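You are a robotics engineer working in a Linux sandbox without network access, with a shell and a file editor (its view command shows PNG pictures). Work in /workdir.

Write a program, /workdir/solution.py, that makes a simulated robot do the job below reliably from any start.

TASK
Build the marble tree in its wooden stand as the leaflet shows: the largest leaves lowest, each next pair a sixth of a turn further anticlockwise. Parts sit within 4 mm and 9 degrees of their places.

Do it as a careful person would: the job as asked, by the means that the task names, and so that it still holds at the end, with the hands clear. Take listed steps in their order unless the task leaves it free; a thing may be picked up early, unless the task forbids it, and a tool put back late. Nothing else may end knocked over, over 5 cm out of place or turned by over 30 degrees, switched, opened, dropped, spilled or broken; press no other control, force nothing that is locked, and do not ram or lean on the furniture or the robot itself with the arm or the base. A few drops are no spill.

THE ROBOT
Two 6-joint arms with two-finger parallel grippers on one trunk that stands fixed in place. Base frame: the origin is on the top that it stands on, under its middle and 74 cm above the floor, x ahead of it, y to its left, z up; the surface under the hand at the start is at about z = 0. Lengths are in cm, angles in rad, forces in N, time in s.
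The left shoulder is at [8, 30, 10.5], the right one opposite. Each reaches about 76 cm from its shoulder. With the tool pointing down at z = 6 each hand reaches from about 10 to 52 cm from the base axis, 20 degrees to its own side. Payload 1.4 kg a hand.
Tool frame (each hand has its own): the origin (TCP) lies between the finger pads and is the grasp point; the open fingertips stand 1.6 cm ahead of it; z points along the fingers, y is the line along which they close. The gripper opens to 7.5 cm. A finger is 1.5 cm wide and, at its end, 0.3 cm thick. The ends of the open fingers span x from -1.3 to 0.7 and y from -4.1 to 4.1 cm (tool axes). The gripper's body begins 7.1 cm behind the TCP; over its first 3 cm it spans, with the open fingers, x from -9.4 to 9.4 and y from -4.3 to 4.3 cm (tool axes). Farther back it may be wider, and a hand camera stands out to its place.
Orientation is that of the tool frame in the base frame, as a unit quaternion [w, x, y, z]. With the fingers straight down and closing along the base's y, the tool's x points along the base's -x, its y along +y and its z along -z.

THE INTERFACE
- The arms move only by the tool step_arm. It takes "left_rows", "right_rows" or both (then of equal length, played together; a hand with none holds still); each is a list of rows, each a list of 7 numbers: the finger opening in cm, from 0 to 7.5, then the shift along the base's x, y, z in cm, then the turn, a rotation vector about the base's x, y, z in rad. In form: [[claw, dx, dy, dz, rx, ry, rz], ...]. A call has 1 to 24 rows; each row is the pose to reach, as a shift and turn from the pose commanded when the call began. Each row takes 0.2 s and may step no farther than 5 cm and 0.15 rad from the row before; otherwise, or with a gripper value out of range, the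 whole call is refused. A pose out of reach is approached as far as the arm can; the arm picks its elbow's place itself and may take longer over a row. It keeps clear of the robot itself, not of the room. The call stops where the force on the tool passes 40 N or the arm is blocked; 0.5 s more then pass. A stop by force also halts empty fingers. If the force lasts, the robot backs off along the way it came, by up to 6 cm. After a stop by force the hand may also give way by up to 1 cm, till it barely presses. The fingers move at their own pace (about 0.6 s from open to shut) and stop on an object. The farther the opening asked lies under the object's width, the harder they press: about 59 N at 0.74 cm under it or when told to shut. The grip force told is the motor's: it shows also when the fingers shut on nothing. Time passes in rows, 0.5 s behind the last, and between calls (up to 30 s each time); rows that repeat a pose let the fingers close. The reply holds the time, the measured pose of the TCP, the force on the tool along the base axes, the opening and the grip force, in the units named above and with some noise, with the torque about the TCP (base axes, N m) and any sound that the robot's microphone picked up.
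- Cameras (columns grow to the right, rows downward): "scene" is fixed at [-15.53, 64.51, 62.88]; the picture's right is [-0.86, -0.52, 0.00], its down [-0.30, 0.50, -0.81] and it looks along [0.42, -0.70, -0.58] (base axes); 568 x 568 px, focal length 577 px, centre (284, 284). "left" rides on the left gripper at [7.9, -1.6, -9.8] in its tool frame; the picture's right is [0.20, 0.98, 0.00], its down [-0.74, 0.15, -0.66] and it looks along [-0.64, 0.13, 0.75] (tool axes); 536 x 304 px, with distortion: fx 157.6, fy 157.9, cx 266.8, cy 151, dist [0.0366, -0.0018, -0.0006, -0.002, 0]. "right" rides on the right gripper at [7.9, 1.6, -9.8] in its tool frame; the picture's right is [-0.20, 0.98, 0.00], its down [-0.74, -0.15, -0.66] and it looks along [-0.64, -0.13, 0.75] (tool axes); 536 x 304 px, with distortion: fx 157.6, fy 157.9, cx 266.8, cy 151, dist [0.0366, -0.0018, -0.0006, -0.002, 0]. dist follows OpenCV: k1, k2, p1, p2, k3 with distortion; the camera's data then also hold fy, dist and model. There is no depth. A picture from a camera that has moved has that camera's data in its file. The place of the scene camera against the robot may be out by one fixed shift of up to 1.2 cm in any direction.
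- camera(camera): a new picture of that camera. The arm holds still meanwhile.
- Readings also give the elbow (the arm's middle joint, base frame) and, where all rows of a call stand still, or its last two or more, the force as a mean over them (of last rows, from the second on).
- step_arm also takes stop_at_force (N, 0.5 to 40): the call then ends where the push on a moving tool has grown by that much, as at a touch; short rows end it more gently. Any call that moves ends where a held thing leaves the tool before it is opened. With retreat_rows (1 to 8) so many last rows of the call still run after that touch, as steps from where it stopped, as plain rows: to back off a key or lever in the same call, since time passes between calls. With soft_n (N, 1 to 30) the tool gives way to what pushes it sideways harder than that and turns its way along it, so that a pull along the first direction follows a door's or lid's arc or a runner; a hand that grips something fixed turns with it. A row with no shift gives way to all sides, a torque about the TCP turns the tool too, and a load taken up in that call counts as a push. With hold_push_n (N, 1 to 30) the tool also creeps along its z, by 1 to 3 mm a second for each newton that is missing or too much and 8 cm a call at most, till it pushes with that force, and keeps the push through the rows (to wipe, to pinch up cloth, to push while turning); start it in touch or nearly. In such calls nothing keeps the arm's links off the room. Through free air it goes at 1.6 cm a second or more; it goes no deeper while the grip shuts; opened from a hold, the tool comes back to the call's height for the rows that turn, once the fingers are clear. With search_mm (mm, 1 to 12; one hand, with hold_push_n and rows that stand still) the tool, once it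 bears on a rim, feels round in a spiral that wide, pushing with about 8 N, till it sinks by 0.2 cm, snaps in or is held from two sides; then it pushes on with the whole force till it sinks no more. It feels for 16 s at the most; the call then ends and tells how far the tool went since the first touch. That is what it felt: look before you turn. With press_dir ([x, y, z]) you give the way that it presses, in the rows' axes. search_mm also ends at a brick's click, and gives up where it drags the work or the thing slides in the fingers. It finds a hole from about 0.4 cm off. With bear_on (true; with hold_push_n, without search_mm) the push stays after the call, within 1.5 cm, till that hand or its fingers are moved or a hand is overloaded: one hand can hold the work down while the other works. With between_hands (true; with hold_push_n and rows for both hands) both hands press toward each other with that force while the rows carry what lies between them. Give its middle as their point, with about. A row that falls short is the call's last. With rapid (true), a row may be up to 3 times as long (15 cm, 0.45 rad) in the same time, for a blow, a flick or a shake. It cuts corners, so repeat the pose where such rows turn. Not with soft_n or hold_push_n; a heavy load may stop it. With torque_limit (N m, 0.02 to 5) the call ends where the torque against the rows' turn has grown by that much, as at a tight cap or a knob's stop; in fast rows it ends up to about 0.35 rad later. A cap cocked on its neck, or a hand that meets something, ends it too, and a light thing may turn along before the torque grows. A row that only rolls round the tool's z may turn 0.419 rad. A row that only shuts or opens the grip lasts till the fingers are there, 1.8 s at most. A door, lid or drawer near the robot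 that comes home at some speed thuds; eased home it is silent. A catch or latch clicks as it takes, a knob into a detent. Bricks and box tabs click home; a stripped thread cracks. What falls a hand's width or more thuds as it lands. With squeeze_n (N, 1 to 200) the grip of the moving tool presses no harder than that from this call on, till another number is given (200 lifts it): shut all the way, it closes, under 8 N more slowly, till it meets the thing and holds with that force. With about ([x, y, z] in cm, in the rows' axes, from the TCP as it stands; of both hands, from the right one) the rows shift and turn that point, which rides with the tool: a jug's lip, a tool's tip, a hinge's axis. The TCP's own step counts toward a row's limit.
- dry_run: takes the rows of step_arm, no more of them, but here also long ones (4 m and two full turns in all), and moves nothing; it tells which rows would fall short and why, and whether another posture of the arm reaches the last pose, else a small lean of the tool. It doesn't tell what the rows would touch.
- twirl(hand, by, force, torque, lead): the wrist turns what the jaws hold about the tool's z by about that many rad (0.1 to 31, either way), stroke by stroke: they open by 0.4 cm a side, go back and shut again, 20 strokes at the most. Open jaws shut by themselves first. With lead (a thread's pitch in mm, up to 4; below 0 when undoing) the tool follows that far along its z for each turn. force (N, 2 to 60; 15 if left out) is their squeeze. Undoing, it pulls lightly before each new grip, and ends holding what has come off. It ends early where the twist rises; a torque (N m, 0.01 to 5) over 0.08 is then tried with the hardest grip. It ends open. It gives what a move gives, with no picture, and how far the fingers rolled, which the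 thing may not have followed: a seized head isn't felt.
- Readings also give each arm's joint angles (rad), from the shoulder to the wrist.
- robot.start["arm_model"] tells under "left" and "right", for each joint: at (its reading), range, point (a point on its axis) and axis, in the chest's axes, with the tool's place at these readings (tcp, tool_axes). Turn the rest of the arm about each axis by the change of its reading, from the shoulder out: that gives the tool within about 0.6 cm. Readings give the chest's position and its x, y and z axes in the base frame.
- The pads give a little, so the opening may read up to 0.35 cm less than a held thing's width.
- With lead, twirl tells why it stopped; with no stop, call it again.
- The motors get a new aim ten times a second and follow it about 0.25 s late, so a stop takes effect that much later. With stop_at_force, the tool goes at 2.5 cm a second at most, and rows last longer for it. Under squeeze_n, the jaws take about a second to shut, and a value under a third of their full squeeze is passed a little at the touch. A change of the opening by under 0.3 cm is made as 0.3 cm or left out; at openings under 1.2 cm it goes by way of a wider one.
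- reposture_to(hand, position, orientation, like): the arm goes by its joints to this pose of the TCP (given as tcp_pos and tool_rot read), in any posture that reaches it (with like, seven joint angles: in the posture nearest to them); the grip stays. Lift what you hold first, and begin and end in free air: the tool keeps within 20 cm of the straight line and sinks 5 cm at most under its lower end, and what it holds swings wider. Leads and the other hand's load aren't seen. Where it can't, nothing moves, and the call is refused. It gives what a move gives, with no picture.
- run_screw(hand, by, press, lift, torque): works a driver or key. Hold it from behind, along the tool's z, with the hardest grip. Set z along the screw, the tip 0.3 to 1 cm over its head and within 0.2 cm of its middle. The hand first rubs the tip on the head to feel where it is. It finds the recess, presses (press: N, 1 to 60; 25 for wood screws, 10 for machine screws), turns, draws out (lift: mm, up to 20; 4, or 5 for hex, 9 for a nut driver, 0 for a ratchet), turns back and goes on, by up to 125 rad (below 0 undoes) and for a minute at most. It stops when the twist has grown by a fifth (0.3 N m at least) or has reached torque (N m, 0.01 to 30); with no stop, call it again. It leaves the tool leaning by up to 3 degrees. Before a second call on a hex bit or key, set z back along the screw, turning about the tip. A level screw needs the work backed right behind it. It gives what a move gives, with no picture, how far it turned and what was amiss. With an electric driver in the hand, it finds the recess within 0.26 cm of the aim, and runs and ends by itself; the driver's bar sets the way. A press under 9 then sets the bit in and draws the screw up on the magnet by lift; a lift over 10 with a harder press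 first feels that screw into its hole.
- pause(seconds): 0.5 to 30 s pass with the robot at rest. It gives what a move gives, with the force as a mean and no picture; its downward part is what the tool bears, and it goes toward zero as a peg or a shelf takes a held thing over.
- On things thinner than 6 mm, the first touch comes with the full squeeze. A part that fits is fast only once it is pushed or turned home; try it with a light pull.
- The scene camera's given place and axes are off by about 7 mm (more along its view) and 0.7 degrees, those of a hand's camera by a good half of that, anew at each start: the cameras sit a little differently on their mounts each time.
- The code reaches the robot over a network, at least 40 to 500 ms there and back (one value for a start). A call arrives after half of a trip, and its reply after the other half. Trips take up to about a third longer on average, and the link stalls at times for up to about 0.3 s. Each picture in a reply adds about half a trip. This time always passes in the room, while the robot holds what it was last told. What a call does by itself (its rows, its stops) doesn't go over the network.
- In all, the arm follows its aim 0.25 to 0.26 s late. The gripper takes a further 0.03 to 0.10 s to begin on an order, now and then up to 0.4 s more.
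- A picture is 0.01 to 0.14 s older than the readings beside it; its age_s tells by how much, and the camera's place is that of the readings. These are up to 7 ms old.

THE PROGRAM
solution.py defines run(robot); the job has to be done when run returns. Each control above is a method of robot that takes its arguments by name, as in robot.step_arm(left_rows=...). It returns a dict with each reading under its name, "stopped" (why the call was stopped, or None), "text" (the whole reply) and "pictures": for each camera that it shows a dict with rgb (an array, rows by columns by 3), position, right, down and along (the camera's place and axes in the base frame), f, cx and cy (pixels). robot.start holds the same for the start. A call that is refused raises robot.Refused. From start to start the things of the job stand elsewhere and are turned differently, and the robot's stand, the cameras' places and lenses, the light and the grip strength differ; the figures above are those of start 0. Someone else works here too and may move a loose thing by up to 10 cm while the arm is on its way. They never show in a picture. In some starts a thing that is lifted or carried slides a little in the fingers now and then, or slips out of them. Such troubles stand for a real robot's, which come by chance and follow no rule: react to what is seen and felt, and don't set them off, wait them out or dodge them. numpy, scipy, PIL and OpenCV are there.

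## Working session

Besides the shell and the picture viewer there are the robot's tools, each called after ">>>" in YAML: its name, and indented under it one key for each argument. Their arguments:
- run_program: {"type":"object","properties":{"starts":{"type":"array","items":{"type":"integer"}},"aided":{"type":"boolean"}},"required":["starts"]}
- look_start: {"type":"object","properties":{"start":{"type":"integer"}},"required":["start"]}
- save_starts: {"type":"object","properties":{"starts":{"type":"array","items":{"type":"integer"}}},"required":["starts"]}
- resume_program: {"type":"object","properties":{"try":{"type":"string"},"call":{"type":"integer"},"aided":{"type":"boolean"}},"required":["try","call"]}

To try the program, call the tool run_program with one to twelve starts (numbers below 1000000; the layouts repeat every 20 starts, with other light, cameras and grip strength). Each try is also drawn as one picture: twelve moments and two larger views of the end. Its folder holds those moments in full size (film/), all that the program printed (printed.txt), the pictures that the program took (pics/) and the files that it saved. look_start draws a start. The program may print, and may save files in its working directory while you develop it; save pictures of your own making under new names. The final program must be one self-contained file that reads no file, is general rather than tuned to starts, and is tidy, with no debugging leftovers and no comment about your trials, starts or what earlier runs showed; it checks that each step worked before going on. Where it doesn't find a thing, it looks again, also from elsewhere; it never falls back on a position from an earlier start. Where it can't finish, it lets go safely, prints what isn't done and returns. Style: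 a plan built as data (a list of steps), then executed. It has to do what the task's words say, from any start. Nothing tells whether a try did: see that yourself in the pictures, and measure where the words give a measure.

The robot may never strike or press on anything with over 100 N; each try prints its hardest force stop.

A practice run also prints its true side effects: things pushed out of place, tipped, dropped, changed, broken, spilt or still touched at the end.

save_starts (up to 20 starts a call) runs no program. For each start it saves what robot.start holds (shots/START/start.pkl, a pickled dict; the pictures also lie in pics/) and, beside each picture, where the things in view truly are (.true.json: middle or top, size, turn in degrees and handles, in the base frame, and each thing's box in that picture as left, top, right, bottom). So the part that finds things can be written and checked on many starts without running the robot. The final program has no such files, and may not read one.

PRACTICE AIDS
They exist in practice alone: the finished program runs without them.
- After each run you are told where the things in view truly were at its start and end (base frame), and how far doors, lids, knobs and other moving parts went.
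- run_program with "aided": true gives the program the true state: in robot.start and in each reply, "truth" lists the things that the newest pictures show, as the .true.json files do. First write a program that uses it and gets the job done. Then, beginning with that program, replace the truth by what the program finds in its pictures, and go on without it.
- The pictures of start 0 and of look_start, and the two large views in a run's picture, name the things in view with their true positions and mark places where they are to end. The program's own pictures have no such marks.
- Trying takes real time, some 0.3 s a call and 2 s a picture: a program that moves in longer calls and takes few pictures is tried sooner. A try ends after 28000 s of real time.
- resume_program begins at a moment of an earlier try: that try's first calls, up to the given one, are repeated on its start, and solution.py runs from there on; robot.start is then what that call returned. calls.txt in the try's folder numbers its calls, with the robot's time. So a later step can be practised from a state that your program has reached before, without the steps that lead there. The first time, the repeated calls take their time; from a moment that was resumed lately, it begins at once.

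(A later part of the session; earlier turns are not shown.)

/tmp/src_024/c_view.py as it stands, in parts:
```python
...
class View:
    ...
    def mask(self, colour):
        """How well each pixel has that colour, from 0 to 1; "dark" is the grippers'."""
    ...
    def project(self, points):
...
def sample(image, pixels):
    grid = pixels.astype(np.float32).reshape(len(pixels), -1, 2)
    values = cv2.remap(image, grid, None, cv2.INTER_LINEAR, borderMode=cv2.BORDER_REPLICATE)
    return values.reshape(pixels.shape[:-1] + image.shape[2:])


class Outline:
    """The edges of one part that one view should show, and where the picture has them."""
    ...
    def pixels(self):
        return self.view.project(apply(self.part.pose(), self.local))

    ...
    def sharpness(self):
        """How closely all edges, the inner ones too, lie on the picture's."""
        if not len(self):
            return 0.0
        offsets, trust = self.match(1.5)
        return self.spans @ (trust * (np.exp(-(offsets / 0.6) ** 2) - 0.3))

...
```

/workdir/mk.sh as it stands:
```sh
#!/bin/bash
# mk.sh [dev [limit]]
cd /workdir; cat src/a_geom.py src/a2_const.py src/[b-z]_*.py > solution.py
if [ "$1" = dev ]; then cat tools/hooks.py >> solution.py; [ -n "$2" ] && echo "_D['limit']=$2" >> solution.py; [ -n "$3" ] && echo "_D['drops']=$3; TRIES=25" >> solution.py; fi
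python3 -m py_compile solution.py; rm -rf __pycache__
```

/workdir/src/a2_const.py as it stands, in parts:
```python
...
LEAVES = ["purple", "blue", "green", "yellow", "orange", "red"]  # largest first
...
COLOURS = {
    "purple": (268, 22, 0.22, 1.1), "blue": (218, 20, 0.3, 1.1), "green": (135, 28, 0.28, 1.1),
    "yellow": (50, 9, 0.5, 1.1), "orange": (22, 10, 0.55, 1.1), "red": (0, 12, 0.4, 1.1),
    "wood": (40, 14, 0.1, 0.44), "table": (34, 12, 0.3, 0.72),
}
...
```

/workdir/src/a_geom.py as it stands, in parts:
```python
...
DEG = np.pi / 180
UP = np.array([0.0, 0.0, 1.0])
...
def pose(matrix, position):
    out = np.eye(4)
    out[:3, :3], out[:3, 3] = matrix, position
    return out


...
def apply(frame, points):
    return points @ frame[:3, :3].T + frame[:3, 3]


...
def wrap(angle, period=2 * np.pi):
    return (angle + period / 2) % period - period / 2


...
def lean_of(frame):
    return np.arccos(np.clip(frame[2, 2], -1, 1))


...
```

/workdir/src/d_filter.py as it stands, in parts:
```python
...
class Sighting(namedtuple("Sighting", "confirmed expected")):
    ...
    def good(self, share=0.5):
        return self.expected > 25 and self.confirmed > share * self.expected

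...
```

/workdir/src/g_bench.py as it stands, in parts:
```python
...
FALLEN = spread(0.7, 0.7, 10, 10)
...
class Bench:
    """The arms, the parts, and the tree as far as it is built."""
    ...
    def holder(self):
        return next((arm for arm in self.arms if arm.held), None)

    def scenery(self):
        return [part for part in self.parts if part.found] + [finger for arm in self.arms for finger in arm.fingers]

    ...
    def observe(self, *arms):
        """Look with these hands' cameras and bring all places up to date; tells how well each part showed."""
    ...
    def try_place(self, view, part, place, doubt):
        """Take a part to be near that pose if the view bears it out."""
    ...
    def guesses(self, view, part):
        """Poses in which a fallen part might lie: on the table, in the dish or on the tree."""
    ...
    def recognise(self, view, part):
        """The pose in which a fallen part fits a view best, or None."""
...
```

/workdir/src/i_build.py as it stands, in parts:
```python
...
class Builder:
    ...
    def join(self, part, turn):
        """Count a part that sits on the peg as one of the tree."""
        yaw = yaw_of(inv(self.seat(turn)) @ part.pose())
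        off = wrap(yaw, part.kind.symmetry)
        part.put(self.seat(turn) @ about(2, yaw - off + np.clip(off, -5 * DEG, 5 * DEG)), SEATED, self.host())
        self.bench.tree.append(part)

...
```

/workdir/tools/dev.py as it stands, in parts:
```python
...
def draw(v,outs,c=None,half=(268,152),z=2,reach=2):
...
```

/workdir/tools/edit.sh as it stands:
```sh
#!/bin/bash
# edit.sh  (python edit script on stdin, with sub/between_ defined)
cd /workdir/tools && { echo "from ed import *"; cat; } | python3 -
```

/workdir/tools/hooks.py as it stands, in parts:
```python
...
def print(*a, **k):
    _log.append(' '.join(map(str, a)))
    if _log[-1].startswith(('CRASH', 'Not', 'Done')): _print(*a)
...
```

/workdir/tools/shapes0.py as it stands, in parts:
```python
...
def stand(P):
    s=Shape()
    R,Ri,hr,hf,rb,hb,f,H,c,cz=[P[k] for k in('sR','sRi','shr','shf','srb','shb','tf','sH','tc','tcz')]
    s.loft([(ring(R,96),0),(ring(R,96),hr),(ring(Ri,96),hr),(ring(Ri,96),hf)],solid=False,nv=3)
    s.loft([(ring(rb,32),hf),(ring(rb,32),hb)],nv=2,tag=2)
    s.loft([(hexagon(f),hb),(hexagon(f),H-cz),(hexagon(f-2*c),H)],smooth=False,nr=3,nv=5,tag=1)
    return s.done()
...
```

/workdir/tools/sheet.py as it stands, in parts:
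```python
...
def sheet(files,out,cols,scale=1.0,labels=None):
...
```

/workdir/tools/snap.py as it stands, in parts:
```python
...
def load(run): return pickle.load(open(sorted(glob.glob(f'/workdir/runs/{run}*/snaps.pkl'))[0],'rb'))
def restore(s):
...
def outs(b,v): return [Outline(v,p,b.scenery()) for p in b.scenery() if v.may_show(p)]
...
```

```bash
cd /workdir; cat src/c_view.py src/d_filter.py
```

```text
# ---------------------------------------------------------------- pictures

def ramp(values, middle, width):
    return np.clip((values - middle) / width + 0.5, 0, 1)


def white_balance(picture):
    """Gains that make the paper and the walls in a picture neutral."""
    rgb = cv2.GaussianBlur(picture["rgb"].astype(np.float32), (0, 0), 1).reshape(-1, 3)
    pale = rgb[(rgb.min(1) > 0.76 * rgb.max(1)) & (rgb.max(1) > 110) & (rgb.max(1) < 250)]
    if len(pale) < 500:
        return np.ones(3)
    return np.clip([1, 1, 0.96] / np.median(pale / pale[:, 1:2], axis=0), 0.88, 1.14)


def camera_pose(picture):
    axes = Rotation.from_matrix(np.transpose([picture["right"], picture["down"], picture["along"]]))
    return pose(axes.as_matrix(), picture["position"])


class View:
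    """A hand camera's picture, with the frame that the camera rides in."""

    def __init__(self, picture, camera, gains):
        self.image = cv2.GaussianBlur((picture["rgb"] * gains).astype(np.float32), (0, 0), 0.6)
        self.hsv = cv2.cvtColor(self.image, cv2.COLOR_RGB2HSV)
        self.focal = np.array([picture["f"], picture.get("fy", picture["f"])])
        self.centre = np.array([picture["cx"], picture["cy"]])
        self.distortion = np.array(picture.get("dist", np.zeros(5)), float)
        self.camera, self.masks = camera, {}

    def mask(self, colour):
        """How well each pixel has that colour, from 0 to 1; "dark" is the grippers'."""
        if colour not in self.masks:
            hue, saturation, value = cv2.split(self.hsv)
            if colour == "dark":
                mask = ramp(-saturation * value, -40, 20) * ramp(-value, -105, 30)
            elif colour in WEAK_COLOURS:
                red, green, blue = cv2.split(np.log(self.image + 8))
                tone = np.dstack([red - green, blue - green, np.maximum.reduce([red, green, blue]) - 4.5])
                traits = np.dstack([tone, tone - cv2.GaussianBlur(tone, (0, 0), 2.5), np.ones_like(hue)])
                mask = ramp(traits @ np.transpose(WEAK_COLOURS[colour]), 0, 3.5).prod(2)
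            else:
                middle, tolerance, least, most = COLOURS[colour]
                mask = (ramp(-np.abs(wrap(hue - middle, 360)), -tolerance, 0.6 * tolerance)
                        * ramp(saturation, least, 0.14) * ramp(-saturation, -most, 0.14)
                        * ramp(saturation * value, 12, 8))
            self.masks[colour] = mask.astype(np.float32)
        return self.masks[colour]

    def project(self, points):
        local = apply(inv(self.camera.pose()), points)
        x, y = np.moveaxis(local[..., :2] / np.maximum(local[..., 2:], 1e-3), -1, 0)
        k1, k2, p1, p2, k3 = self.distortion
        r2 = np.minimum(x * x + y * y, 6)
        gain = 1 + r2 * (k1 + r2 * (k2 + r2 * k3))
        bent = np.stack([x * gain + 2 * p1 * x * y + p2 * (r2 + 2 * x * x),
                         y * gain + p1 * (r2 + 2 * y * y) + 2 * p2 * x * y], -1)
        return bent * self.focal + self.centre

    def inside(self, pixels, margin=3):
        size = np.array(self.image.shape[1::-1])
        return ((pixels > margin) & (pixels < size - 1 - margin)).all(-1)

    def may_show(self, part):
        local = apply(inv(self.camera.pose()), part.pose()[:3, 3])
        return local[2] > 0 and np.linalg.norm(local) < 42

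    def commands(self, part):
        """Whether the view is near and steep enough to tell that a part is gone."""
        sight = self.camera.pose()[:3, 3] - part.pose()[:3, 3]
        return np.linalg.norm(sight) < min(28, sight[2] / 0.6)


def sample(image, pixels):
    grid = pixels.astype(np.float32).reshape(len(pixels), -1, 2)
    values = cv2.remap(image, grid, None, cv2.INTER_LINEAR, borderMode=cv2.BORDER_REPLICATE)
    return values.reshape(pixels.shape[:-1] + image.shape[2:])


class Outline:
    """The edges of one part that one view should show, and where the picture has them."""

    def __init__(self, view, part, others=()):
        self.view, self.part = view, part
        shape, place, eye = part.shape, part.pose(), view.camera.pose()[:3, 3]
        local_eye = apply(inv(place), eye)
        sight = unit(local_eye - shape.points)
        front1, front2 = (sight * shape.face1).sum(1) > 0, (sight * shape.face2).sum(1) > 0
        shown = np.choose(shape.kinds, [front1 | front2, front1 != front2, front1 & front2])
        index = np.flatnonzero(shown & view.inside(view.project(apply(place, shape.points))))
        index = index[~shape.hides(local_eye, shape.points[index])]
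        across = unit(np.cross(shape.tangents[index], sight[index]))
        across *= np.where((across * (shape.face1 + shape.face2)[index]).sum(1) < 0, -1, 1)[:, None]
        points = apply(place, shape.points[index])
        beside = apply(place, shape.points[index] + 0.15 * across)
        border = (front1 != front2)[index] & ~shape.hides(local_eye, apply(inv(place), beside), 3)
        free = np.ones(len(index), bool)
        for other in others:
            back = inv(other.pose())
            if other is not part and len(points) and other.may_hide(eye, place[:3, 3], shape.reach):
                swell = 0.12 if other.colour == "dark" != part.colour else -0.02
                for probe in (points, beside):
                    free &= ~other.shape.hides(apply(back, eye), apply(back, probe), swell=swell)
                if other.colour == part.colour:
                    border &= ~other.shape.hides(apply(back, eye), apply(back, beside), 3)
        index, points, beside = index[free], points[free], beside[free]
        self.local, self.border, self.colours = shape.points[index], border[free], shape.colours[index]
        self.brink = (front1 != front2)[index]  # Something else may show beyond it, if only a hole.
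        pixels = view.project(points)
        along = (view.project(points + 0.01 * shape.tangents[index] @ place[:3, :3].T) - pixels) / 0.01
        self.spans = np.minimum(np.linalg.norm(along, axis=1) * shape.lengths[index], 4)
        self.spans[self.colours == "wood"] *= 0.25  # Wood on wood is a poor guide.
        self.normals = unit(along)[:, ::-1] * [1, -1]
        self.normals *= np.where(((view.project(beside) - pixels) * self.normals).sum(1) < 0, -1, 1)[:, None]

    def __len__(self):
        return len(self.local)

    def pixels(self):
        return self.view.project(apply(self.part.pose(), self.local))

    def slack(self, aside):
        """How the whole outline may be off without the part being so: shifted, scaled and swollen (pixels)."""
        outward = ((self.pixels() - self.view.project(self.part.pose()[:3, 3])) * self.normals).sum(1)
        return np.c_[(1.2 if aside else 0.15) * self.normals, 0.025 * outward, 0.5 * self.border]

    def own_colour(self, pixels, index=slice(None)):
        values, colours = np.zeros(pixels.shape[:-1], np.float32), self.colours[index]
        for colour in set(colours):
            values[colours == colour] = sample(self.view.mask(colour), pixels[colours == colour])
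        return values

    def patches(self):
        """The border points by colour, thinned out."""
        for colour in set(self.colours):
            index = np.flatnonzero(self.border & (self.colours == colour))
            if self.spans[index].sum() > 12:
                yield index[::1 + len(index) // 70], self.spans[index].sum()

    def scores(self, index, shifts):
        """How well these border points lie on the picture after each shift, from 0 to 1."""
        pixels, normals = self.pixels()[index, None] + shifts, self.normals[index, None]
        inner, outer = (self.own_colour(pixels + depth * normals, index) for depth in (-1.7, 1.7))
        contrast = np.linalg.norm(sample(self.view.image, pixels + 1.2 * normals)
                                  - sample(self.view.image, pixels - 1.2 * normals), axis=2)
        merit = inner * (0.2 + 0.4 * (1 - outer) + 0.4 * contrast / (contrast + 20))
        return self.spans[index] @ merit / self.spans[index].sum()

    def match(self, reach):
        """For each edge point: how far outward the picture has it (pixels), and how surely."""
        steps = np.arange(-reach - 2, reach + 2.01, 0.5)
        pixels = self.pixels()[:, None] + steps[:, None] * self.normals[:, None]
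        sideways = self.normals[:, None, ::-1] * [0.7, -0.7]
        profile = sum(sample(self.view.image, pixels + k * sideways) for k in (-1, 0, 1)) / 3
        own = self.own_colour(pixels)
        change = profile[:, 4:-2] - profile[:, 2:-4]
        slope = np.linalg.norm(change, axis=2)
        inner, outer = own[:, :-6], own[:, 6:]
        gate = inner * np.where(self.border[:, None], 1 - (0.85 if reach > 2 else 0.6) * outer,
                                np.maximum(outer, 0.7 * self.brink[:, None]) * (reach <= 2))
        wood = self.colours == "wood"
        gate[wood] = inner[wood] * np.where(change[wood].sum(2) < 0, 1, 0.4 * (reach <= 2))
        steps = steps[3:-3]
        peaks = (slope[:, 1:-1] >= slope[:, :-2]) & (slope[:, 1:-1] > slope[:, 2:])
        merit = peaks * (np.sqrt(slope) * gate * np.exp(-(steps / reach) ** 2))[:, 1:-1]
        rows, best = np.arange(len(merit)), merit.argmax(1) + 1
        before, top, after = (slope[rows, best + k] for k in (-1, 0, 1))
        offsets = steps[best] + np.clip(0.25 * (before - after) / np.minimum(before - 2 * top + after, -1e-6), -0.25, 0.25)
        trust = (merit.max(1) > 0) * gate[rows, best] * top ** 2 / (top ** 2 + 10 ** 2)
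        return offsets, trust

    def sharpness(self):
        """How closely all edges, the inner ones too, lie on the picture's."""
        if not len(self):
            return 0.0
        offsets, trust = self.match(1.5)
        return self.spans @ (trust * (np.exp(-(offsets / 0.6) ** 2) - 0.3))

    def agreement(self):
        """Length of border (pixels) that the picture confirms, and length that it should show."""
        if not len(self):
            return np.zeros(2)
        offsets, trust = self.match(2)
        weights = self.spans * self.border
        return np.array([weights @ ((np.abs(offsets) < 1.3) & (trust > 0.15)), weights.sum()])


# ---------------------------------------------------------------- what is known of places

def spread(side, height, lean, turn):
    """Standard deviations of a pose, from cm and degrees."""
    return np.array([side, side, height, lean * DEG, lean * DEG, turn * DEG])


class Patch(namedtuple("Patch", "slopes shifts gains noise")):
    """A piece of outline, and what speaks for each shift of it in the picture."""

    def peaks(self):
        gains = self.gains.copy()
        for _ in range(3):
            best = gains.argmax()
            if gains[best] > 0:
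                yield best
            gains[np.linalg.norm(self.shifts - self.shifts[best], axis=1) < 6] = 0


class Estimate:
    """A Kalman filter over small corrections to all frames: the arms', the cameras' and the parts'."""

    def __init__(self):
        self.mean, self.covariance = np.zeros(0), np.zeros((0, 0))

    def add(self, deviations):
        index = np.arange(len(deviations)) + len(self.mean)
        self.mean = np.r_[self.mean, np.zeros(len(index))]
        self.covariance = np.pad(self.covariance, (0, len(index)))
        self.fade(index, 0, deviations)
        return index

    def fade(self, index, keep, deviations):
        """Keep that share of some corrections and add fresh doubt to them."""
        self.mean[index] *= keep
        self.covariance[index] *= keep
        self.covariance[:, index] *= keep
        self.covariance[index, index] += np.square(deviations)

    def save(self):
        return self.mean.copy(), self.covariance.copy()

    def restore(self, saved):
        self.mean, self.covariance = saved[0].copy(), saved[1].copy()

    def slopes(self, view, part, points, directions):
        """How points of a part move along given directions in the picture with each correction."""
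        pixels = view.project(points)
        pull = np.stack([((view.project(points + 1e-3 * axis) - pixels) * directions).sum(1) / 1e-3
                         for axis in np.eye(3)], 1)
        slopes = np.zeros((len(points), len(self.mean)))
        for sign, frame in ((1, part), (-1, view.camera)):
            while frame is not None:
                place = frame.pose()
                axes = place[:3, :3]
                local = np.c_[pull @ axes, np.cross(points - place[:3, 3], pull) @ axes]
                slopes[:, frame.index] += sign * local @ frame.basis
                frame = frame.parent
        return slopes

    def lock(self, outlines):
        """Shifts that lay the outlines of one view roughly onto the picture and that agree with each other."""
        patches = []
        for outline in outlines:
            for index, length in outline.patches():
                middle = apply(outline.part.pose(), np.tile(outline.local[index].mean(0), (2, 1)))
                slopes = self.slopes(outline.view, outline.part, middle, np.eye(2))
                radius = int(np.clip(5 * np.sqrt(np.diag(slopes @ self.covariance @ slopes.T).max()), 4, 40))
                steps = np.arange(-radius, radius + 1, 1 + (radius > 12))
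                shifts = np.stack(np.meshgrid(steps, steps), -1).reshape(-1, 2)
                gains = np.sqrt(min(length, 200)) * 3 * (outline.scores(index, shifts) - 0.42)
                noise = 1 + 0.03 * np.ptp(outline.pixels()[index], axis=0).max()
                patches.append(Patch(slopes, shifts, gains, noise))
        if not patches:
            return []
        patches.sort(key=lambda patch: -patch.gains.max())
        slopes = np.vstack([patch.slopes for patch in patches])
        joint = 2 * slopes @ self.covariance @ slopes.T + np.diag(np.repeat([patch.noise ** 2 for patch in patches], 2))

        def grow(first, peak):
            mean, covariance, total, terms = np.zeros(len(joint)), joint, 0.0, []
            for i in [first] + [i for i in range(len(patches)) if i != first]:
                patch, own = patches[i], slice(2 * i, 2 * i + 2)
                misses, weight = patch.shifts - mean[own], np.linalg.inv(covariance[own, own])
                merits = patch.gains - 0.5 * (misses @ weight * misses).sum(1)
                best = peak if i == first else merits.argmax()
                if merits[best] > 0 or i == first:
                    gain = covariance[:, own] @ weight
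                    mean, covariance = mean + gain @ misses[best], covariance - gain @ covariance[own]
                    total += merits[best]
                    terms.append((patch.slopes, patch.shifts[best], np.full(2, patch.noise ** -2), np.zeros((2, 1))))
            return total, terms

        return max([(0.0, [])] + [grow(i, peak) for i, patch in enumerate(patches) for peak in patch.peaks()],
                   key=lambda result: result[0])[1]

    def fit(self, views, parts, scenery=(), search=True, aside=()):
        """Correct all frames so that the parts' edges lie where the views show them."""
        prior, weight = self.mean.copy(), np.linalg.inv(self.covariance)
        scenery = list(parts) + [part for part in scenery if part not in parts]

        def outlines():
            found = [Outline(view, part, scenery) for view in views for part in parts if view.may_show(part)]
            return [outline for outline in found if outline.spans @ outline.border > 12]

        def solve(terms, start):
            matrix, vector = weight.copy(), weight @ (prior - start)
            for slopes, misses, weights, slack in terms:
                columns = np.c_[slopes, misses, slack]
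                sums, own = columns.T @ (columns * weights[:, None]), len(vector) + 1
                sums = sums[:own, :own] - sums[:own, own:] @ np.linalg.solve(
                    sums[own:, own:] + np.eye(slack.shape[1]), sums[own:, :own])
                matrix += sums[:-1, :-1]
                vector += sums[:-1, -1]
            self.mean = start + np.linalg.solve(matrix, vector)
            return matrix

        if search:
            found = outlines()
            solve([term for view in views for term in self.lock([o for o in found if o.view is view])], prior)
        for reaches in ((6, 4, 3), (3, 2, 2, 1.5, 1.5))[0 if search else 1:]:
            found = outlines()
            for reach in reaches:
                terms = []
                for outline in found:
                    offsets, trust = outline.match(reach)
                    points = apply(outline.part.pose(), outline.local)
                    weights = trust * outline.spans / (1 + (offsets / (0.35 * reach)) ** 2) / max(reach, 2)
                    slopes = self.slopes(outline.view, outline.part, points, outline.normals)
                    terms.append((slopes, offsets, weights, outline.slack(outline.part in aside)))
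                matrix = solve(terms, self.mean)
        self.covariance = np.linalg.inv(matrix)
        return {part: Sighting(*sum((o.agreement() for o in found if o.part is part), np.zeros(2))) for part in parts}


class Sighting(namedtuple("Sighting", "confirmed expected")):
    """How much of a part's border the pictures confirm, and how much they should show (pixels)."""

    def good(self, share=0.5):
        return self.expected > 25 and self.confirmed > share * self.expected

    def bad(self):
        return self.expected > 40 and self.confirmed < 0.35 * self.expected


class Frame:
    """A pose in a parent frame (or in the room), known up to a correction that the estimate holds."""

    def __init__(self, estimate, parent, base, deviations):
        self.estimate, self.parent, self.base = estimate, parent, base
        self.index, self.basis = estimate.add(deviations), np.eye(6, len(deviations))

    def local(self):
        return self.base @ twisted(self.basis @ self.estimate.mean[self.index])

    def pose(self):
        return self.local() if self.parent is None else self.parent.pose() @ self.local()

    def put(self, place, deviations, parent=None, pivot=np.eye(4)):
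        """Start afresh from this pose in the room. The deviations are in the axes of the pivot, a local frame."""
        self.parent, self.base = parent, place if parent is None else inv(parent.pose()) @ place
        axes = pivot[:3, :3]
        self.basis = np.block([[axes, np.cross(pivot[:3, 3], axes.T).T], [np.zeros((3, 3)), axes]])
        self.estimate.fade(self.index, 0, deviations)

    def turn(self, angle):
        self.base = self.base @ upright(np.zeros(3), angle)
        self.basis = np.kron(np.eye(2), rot(-UP * angle)) @ self.basis

    def loosen(self, deviations):
        self.estimate.fade(self.index, 1, deviations)


class Part(Frame):
    def __init__(self, estimate, shape, colour, kind=None):
        super().__init__(estimate, None, np.eye(4), np.ones(6))
        self.shape, self.colour, self.kind = shape, colour, kind
        self.found = self.in_the_way = False  # A part that is missed still counts as an obstacle where it was.
        self.strayed = False  # It has been dropped or set aside.

    def lose(self):
        """All that is known now is that the part lies somewhere around or under its last place."""
        self.put(self.pose(), np.ones(6))
        self.found, self.in_the_way, self.strayed = False, False, True

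    def may_hide(self, eye, middle, radius):
        """Whether the part comes near the line of sight to a ball."""
        sight, own = unit(middle - eye), self.pose()[:3, 3] - eye
        reach = 11 if self.colour == "dark" else self.shape.reach
        return np.linalg.norm(own - max(own @ sight, 0) * sight) < radius + reach
```

```bash
cd /workdir; export OMP_NUM_THREADS=1 OPENBLAS_NUM_THREADS=1; python3 tools/snap.py 026 2.5 23 24; grep -B2 "RECOG None" runs/026_start4/debug.txt | grep look# | cut -c1-60
```

```text
23 sta84/138 pur316/440 ora88/105 bud31/31 tru194/194 tru59/59 f102/102 f47/69 f159/180 f92/166
24 sta62/82 pur359/493 yel50/55 bud94/97 tru82/92 tru104/128 tru103/124 tru71/94 tru226/231 tru212/236 f111/111 f72/94 f84/88 f104/106
  look#33 call139 r sta0.84 pur0.62 yel0.95 ora0.82 tru0.59 
  look#34 call141 r sta0.75 pur0.56 ora0.95 tru0.74 tru?0.11
  look#40 call161 r sta0.93 pur0.57 yel1.00 ora0.87 tru0.77 
```

View /workdir/view/a.png

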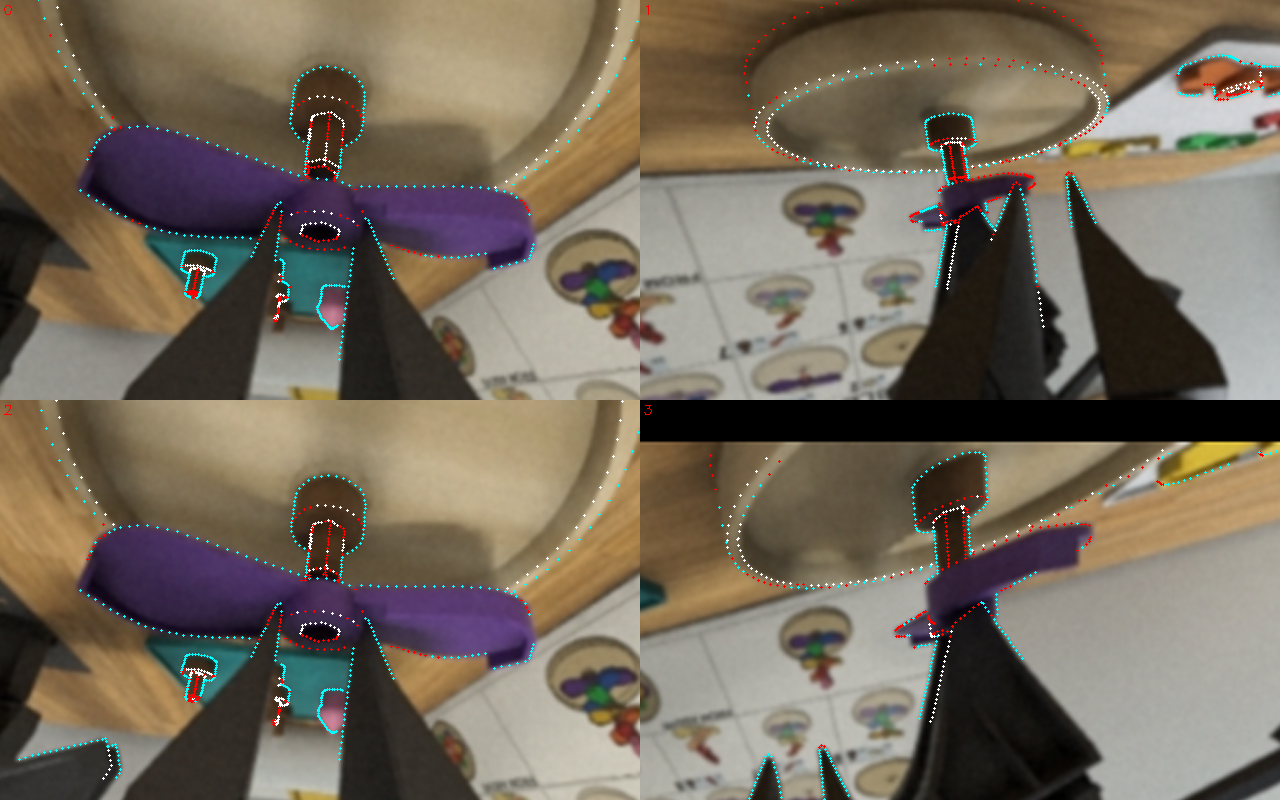

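```bash
cd /workdir; export OMP_NUM_THREADS=1 OPENBLAS_NUM_THREADS=1; cat > tools/hues.py <<'E'
# hue/sat statistics just inside the outlines of leaves in watcher views
from snap import *
from collections import defaultdict
D=defaultdict(list)
for run in sys.argv[1:]:
  for f in sorted(glob.glob(f'/workdir/runs/{run}*/snaps.pkl')):
    S=pickle.load(open(f,'rb'))
    for i,s in enumerate(S[:-1]):
        if len(s['pics'])!=2 or len(S[i+1]['pics'])!=2 or i%2: continue
        b,arms,T=restore(s); h=b.holder()
        if not h or h.held.colour not in LEAVES: continue
        try: b.observe(*arms)
        except Exception as e: continue
        for v in b.views:
            o=Outline(v,h.held,b.scenery())
            if not len(o): continue
            px=o.pixels()[o.border]-1.5*o.normals[o.border]
            if len(px)<5: continue
            D[h.held.colour].append(np.c_[sample(v.hsv,px[:,None])[:,0],sample(v.mask(h.held.colour),px[:,None])[:,0]])
for c,L in D.items():
    A=np.vstack(L); m=COLOURS[c][0]; hh=wrap(A[:,0]-m,360)+m
    print(c,len(L),'hue',np.percentile(hh,[1,5,20,50,80,95,99]).round(),'sat',np.percentile(A[:,1],[1,5,20,50]).round(2),'val',np.percentile(A[:,2],[1,5,50]).round(),'mask<.5',(A[:,3]<.5).mean().round(2), 'worst views',np.sort([(l[:,3]<.5).mean() for l in L])[-4:].round(2))
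E
cd tools; python3 hues.py 022 024 026 2>&1 | tail -8; cd ..; ls runs | tr '\n' ' '
```

```text
             ~~~~~~~^^^
  File "/workdir/tools/snap.py", line 11, in restore
    if 'b' not in _B: _B['r']=Fake(0); _B['b']=Bench(_B['r'])
                              ~~~~^^^
  File "/workdir/tools/snap.py", line 3, in __init__
    def __init__(s,k): s.start=pickle.load(open(f'shots/{k%20}/start.pkl','rb')); s.pics={}
                                           ~~~~^^^^^^^^^^^^^^^^^^^^^^^^^^^^^^^^
FileNotFoundError: [Errno 2] No such file or directory: 'shots/0/start.pkl'
002_start1 003_start0 004_start0 005_start0 005_start7 006_start12 007_start1 008_start0 009_start0 010_start0 011_start12 012_start1 013_start1 014_start1 015_start1 016_start1 017_start1 018_start0 018_start12 018_start4 018_start8 019_start0 019_start4 019_start8 020_start0 020_start1 020_start12 020_start2 020_start3 020_start4 021_start2 021_start4 022_start0 022_start1 022_start10 022_start12 022_start2 022_start5 022_start6 022_start7 022_start8 022_start9 023_start10 023_start11 023_start13 023_start15 023_start16 023_start3 024_start10 024_start11 025_start3 026_start4 
```

```bash
cd /workdir; export OMP_NUM_THREADS=1 OPENBLAS_NUM_THREADS=1; time python3 tools/hues.py 022 024 026 2>&1 | tail -8
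```

```text
purple 38 hue [161. 259. 273. 284. 301. 319. 345.] sat [0.1  0.18 0.25 0.34] val [34. 45. 91.] mask<.5 0.42 worst views [0.65 0.75 0.83 0.85]
blue 62 hue [112. 214. 220. 222. 225. 232. 251.] sat [0.03 0.17 0.34 0.47] val [ 45.  59. 109.] mask<.5 0.15 worst views [0.41 0.41 0.45 0.45]
green 60 hue [ 72.  95. 112. 122. 129. 138. 143.] sat [0.14 0.25 0.4  0.55] val [ 31.  45. 112.] mask<.5 0.18 worst views [0.6  0.62 0.66 0.67]
yellow 46 hue [38. 40. 42. 44. 45. 49. 54.] sat [0.18 0.38 0.56 0.69] val [ 65.  80. 155.] mask<.5 0.22 worst views [0.45 0.61 0.7  0.72]
orange 26 hue [17. 19. 20. 22. 24. 26. 28.] sat [0.36 0.46 0.59 0.69] val [ 58.  84. 150.] mask<.5 0.14 worst views [0.31 0.34 0.34 0.36]
red 30 hue [ 2.  3.  4.  6.  9. 13. 18.] sat [0.18 0.27 0.42 0.62] val [ 39.  63. 127.] mask<.5 0.2 worst views [0.44 0.47 0.56 0.73]
real	1m59.537s
user	1m57.300s
sys	0m1.296s
```

```bash
cd /workdir; export OMP_NUM_THREADS=1 OPENBLAS_NUM_THREADS=1; tools/edit.sh <<'E'
sub('src/a2_const.py','"purple": (268, 22, 0.22, 1.1), "blue": (218, 20, 0.3, 1.1), "green": (135, 28, 0.28, 1.1)','"purple": (284, 34, 0.17, 1.1), "blue": (220, 20, 0.26, 1.1), "green": (126, 34, 0.26, 1.1)')
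sub('src/a2_const.py','"yellow": (50, 9, 0.5, 1.1), "orange": (22, 10, 0.55, 1.1), "red": (0, 12, 0.4, 1.1)','"yellow": (49, 9, 0.5, 1.1), "orange": (22, 10, 0.55, 1.1), "red": (2, 13, 0.37, 1.1)')
E
./mk.sh; cat tools/dev.py | head -30; (python3 tools/hues.py 022 024 026 2>&1 | cut -d' ' -f1,2 --complement | sed 's/.*mask/mask/' > /tmp/h.txt &) ; python3 tools/rel.py "pass" 2>&1 | tail -8; cat /tmp/h.txt
```

```text
import sys,pickle,json,glob,time
sys.path.insert(0,'/workdir/tools')
from sheet import sheet
for _f in sorted(glob.glob('/workdir/src/[a-z]*.py'),key=lambda f:f.replace('a_geom','a0')): exec(compile(open(_f).read(),_f,'exec'))
np.set_printoptions(precision=2,suppress=True,linewidth=200)
def told(p): return pose(Rotation.from_matrix(np.array([p['right'],p['down'],p['along']]).T).as_matrix(),p['position'])
def kind_of(n): return {'trunk piece':'trunk','tree stand':'stand','pink bud':'bud'}.get(n,n.split()[0] if 'pair' in n else None)
def shapes(): return dict(trunk=trunk_shape(),stand=stand_shape(),bud=bud_shape(),**{c:leaf_shape(c) for c in LEAVES})
CO=dict(trunk='brown',stand='brown',bud='pink',**{c:c for c in LEAVES})
def draw(v,outs,c=None,half=(268,152),z=2,reach=2):
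    x0,y0=(0,0) if c is None else (int(c[0]-half[0]),int(c[1]-half[1]))
    M=np.array([[z,0,-x0*z],[0,z,-y0*z]],float)
    im=cv2.warpAffine(np.clip(v.image,0,255).astype(np.uint8)[:,:,::-1],M,(int(2*half[0]*z),int(2*half[1]*z)),flags=cv2.INTER_CUBIC)
    for o in outs:
        if o.view is not v or not len(o): continue
        off,tr=o.match(reach)
        for p,b,t,f in zip(o.pixels(),o.border,tr,off):
            cv2.circle(im,tuple(np.round((p-[x0,y0])*z).astype(int)),1 if z>2 else 0,((255,255,0) if b else (255,255,255)) if t>.2 and abs(f)<1.2 else (0,0,255),-1)
    return im
def toolpose(r,h): return pose(Rotation.from_quat(np.roll(r[h+'_tool_rot'],-1)).as_matrix(),r[h+'_tcp_pos'])
trunk 54 mean [-0.   -0.    0.04 -0.51] sd [0.05 0.04 0.05 0.84] |h| 50/90/max [0.06 0.09 0.11] >.14: 0 (was 0 ) seen10% [0.88 0.84 0.71]
leaf 54 mean [-0.01  0.01  0.02  0.36] sd [0.05 0.05 0.05 0.64] |h| 50/90/max [0.07 0.11 0.13] >.14: 0 (was 4 ) seen10% [0.83 0.76 0.83]
bud 7 mean [0.01 0.02 0.06 0.68] sd [0.04 0.05 0.03 0.55] |h| 50/90/max [0.07 0.11 0.11] >.14: 0 (was 2 ) seen10% [0.93 0.95 0.91]Traceback (most recent call last):
  File "<stdin>", line 2, in <module>
  File "/workdir/tools/ed.py", line 3, in sub
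    s=open(f).read(); assert s.count(a)>=1,(f,a); open(f,'w').write(s.replace(a,b) if n==0 else s.replace(a,b,n))
      ~~~~^^^
FileNotFoundError: [Errno 2] No such file or directory: 'src/a2_const.py'
```

```bash
cd /workdir; export OMP_NUM_THREADS=1 OPENBLAS_NUM_THREADS=1; cat > tools/rg.py <<'E'
# rg.py RUN looks... : replay recognise, draw best/true
from snap import *
S=load(sys.argv[1]); ims=[]
for i in map(int,sys.argv[2:]):
    s=S[i]; b,arms,T=restore(s); b.observe(*arms); p=b.parts[s['sought']]; v=b.views[0]
    tp=Bench.try_place; log=[]
    def t(self,view,part,place,doubt):
        r=tp(self,view,part,place,doubt); log.append(f'{apply(place,part.shape.middle).round(1)} l{lean_of(place)/DEG:.0f}>{lean_of(part.pose())/DEG:.0f} {r.confirmed:.0f}/{r.expected:.0f}'+(f' s{Outline(view,part,self.scenery()).sharpness():.0f}' if r.good(.68) else '')); return r
    Bench.try_place=t; n=len(list(b.guesses(v,p))); P=b.recognise(v,p); Bench.try_place=tp
    print(i,n,'guesses;',' | '.join(log[:6]))
    if P is not None: b.try_place(v,p,P,FALLEN)
    c=v.project(apply(b.stand.pose(),2*UP) if P is None else apply(P,p.shape.middle))
    ims.append(draw(v,outs(b,v),c,(140,100),3))
    m=cv2.getRectSubPix(v.mask(p.colour),(140,100),tuple(map(float,c))); ims.append(np.dstack([cv2.resize(m,None,fx=3,fy=3)*255]*3).astype(np.uint8))
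sheet(ims,'view/a.png',2)
E
python3 tools/rg.py 026 33 34 40
```

```text
33 240 guesses; [ 25.8 -13.2   3. ] l0>1 78/128 | [ 25.2 -13.5   4.4] l0>1 86/134 | [ 25.8 -13.2   2.4] l108>1 51/145 | [ 25.2 -13.5   3.7] l108>1 16/156 | [ 25.2 -13.5   3.7] l108>1 29/164 | [ 24.5 -14.    5. ] l108>1 38/182
34 264 guesses; [ 25.5 -14.    3.7] l108>1 67/175 | [ 26.  -13.2   3. ] l0>1 76/142 | [ 26.  -13.2   2.4] l108>1 41/159 | [ 32.8 -19.    1.4] l108>1 19/155 | [ 32.  -19.5   2.4] l108>1 28/171 | [ 25.5 -14.8   5. ] l108>1 29/181
40 241 guesses; [ 27.5 -12.2   3. ] l0>0 43/116 | [ 33.2 -18.8   1.4] l108>0 31/110 | [24.5  0.8  1.4] l108>0 14/34 | [ 26.2 -14.5   6.3] l108>0 52/193 | [24.5  0.8  1.4] l108>0 24/44 | [24.5 -0.7  2.4] l108>0 48/93
```

View /workdir/view/a.png

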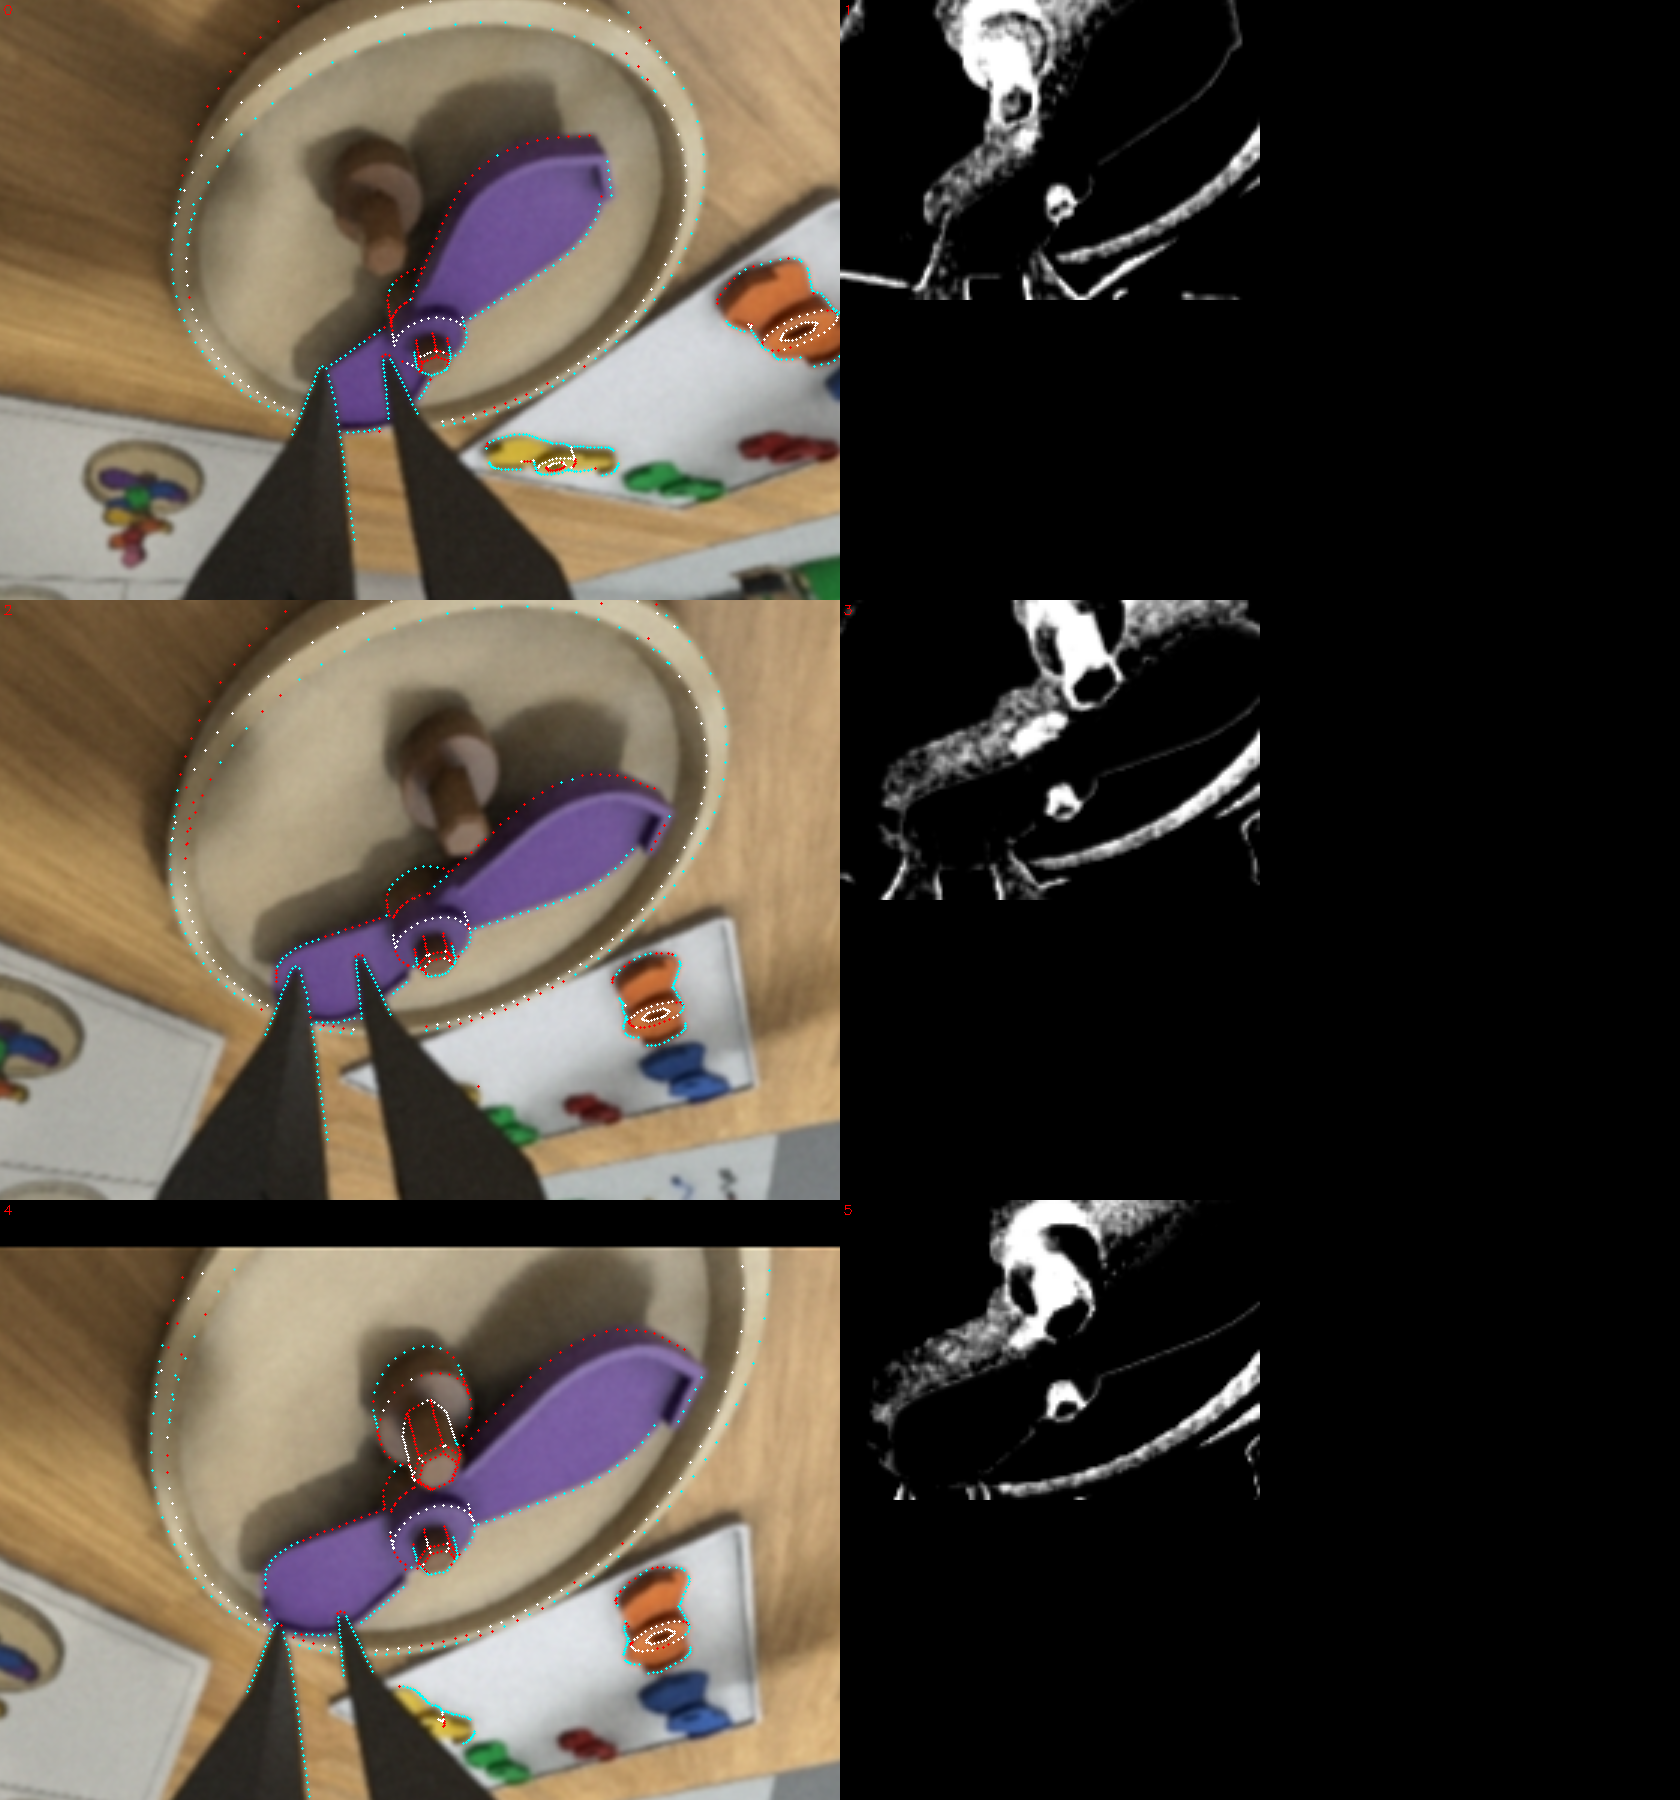

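```bash
cd /workdir; cat tools/edit.sh; ls tools | tr '\n' ' '; grep -l "WEAK\|logistic\|brown" tools/*.py | tr '\n' ' '; tools/edit.sh <<'E'
sub('a2_const.py','"purple": (268, 22, 0.22, 1.1), "blue": (218, 20, 0.3, 1.1), "green": (135, 28, 0.28, 1.1)','"purple": (284, 34, 0.17, 1.1), "blue": (220, 20, 0.26, 1.1), "green": (126, 34, 0.26, 1.1)')
sub('a2_const.py','"yellow": (50, 9, 0.5, 1.1), "orange": (22, 10, 0.55, 1.1), "red": (0, 12, 0.4, 1.1)','"yellow": (49, 9, 0.5, 1.1), "orange": (22, 10, 0.55, 1.1), "red": (2, 13, 0.37, 1.1)')
E
cat /tmp/h.txt
```

```text
#!/bin/bash
# edit.sh  (python edit script on stdin, with sub/between_ defined)
cd /workdir/tools && { echo "from ed import *"; cat; } | python3 -
base.py bot2.py c1.py c2.py cam.py colstat.py dbg.sh dev.py e1.py e2.py e3.py e4.py e5.py e6.py e7.py ed.py edit.sh fitshape.py fitstand.py g1.py g2.py g3.py g4.py g5.py g6.py hooks.py hues.py kin.py lab.py lab2.py lab3.py lab4.py lab5.py lab6.py lab7.py moved.py p1.py r1.py r2.py r3.py rc.sh reg.py rel.py rg.py s1.py s2.py s3.py s4.py s5.py shapes0.py sheet.py sim.py slips.py snap.py sum.py t1.py t10.py t11.py t12.py t13.py t14.py t15.py t2.py t3.py t4.py t5.py t6.py t7.py t8.py t9.py txt.py v.py vis0.py yaws.py tools/c2.py tools/dev.py tools/fitstand.py tools/lab2.py tools/lab3.py tools/lab5.py tools/lab6.py tools/lab7.py tools/sim.py mask<.5 0.42 worst views [0.65 0.75 0.83 0.85]
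mask<.5 0.15 worst views [0.41 0.41 0.45 0.45]
mask<.5 0.18 worst views [0.6  0.62 0.66 0.67]
mask<.5 0.22 worst views [0.45 0.61 0.7  0.72]
mask<.5 0.14 worst views [0.31 0.34 0.34 0.36]
mask<.5 0.2 worst views [0.44 0.47 0.56 0.73]
```

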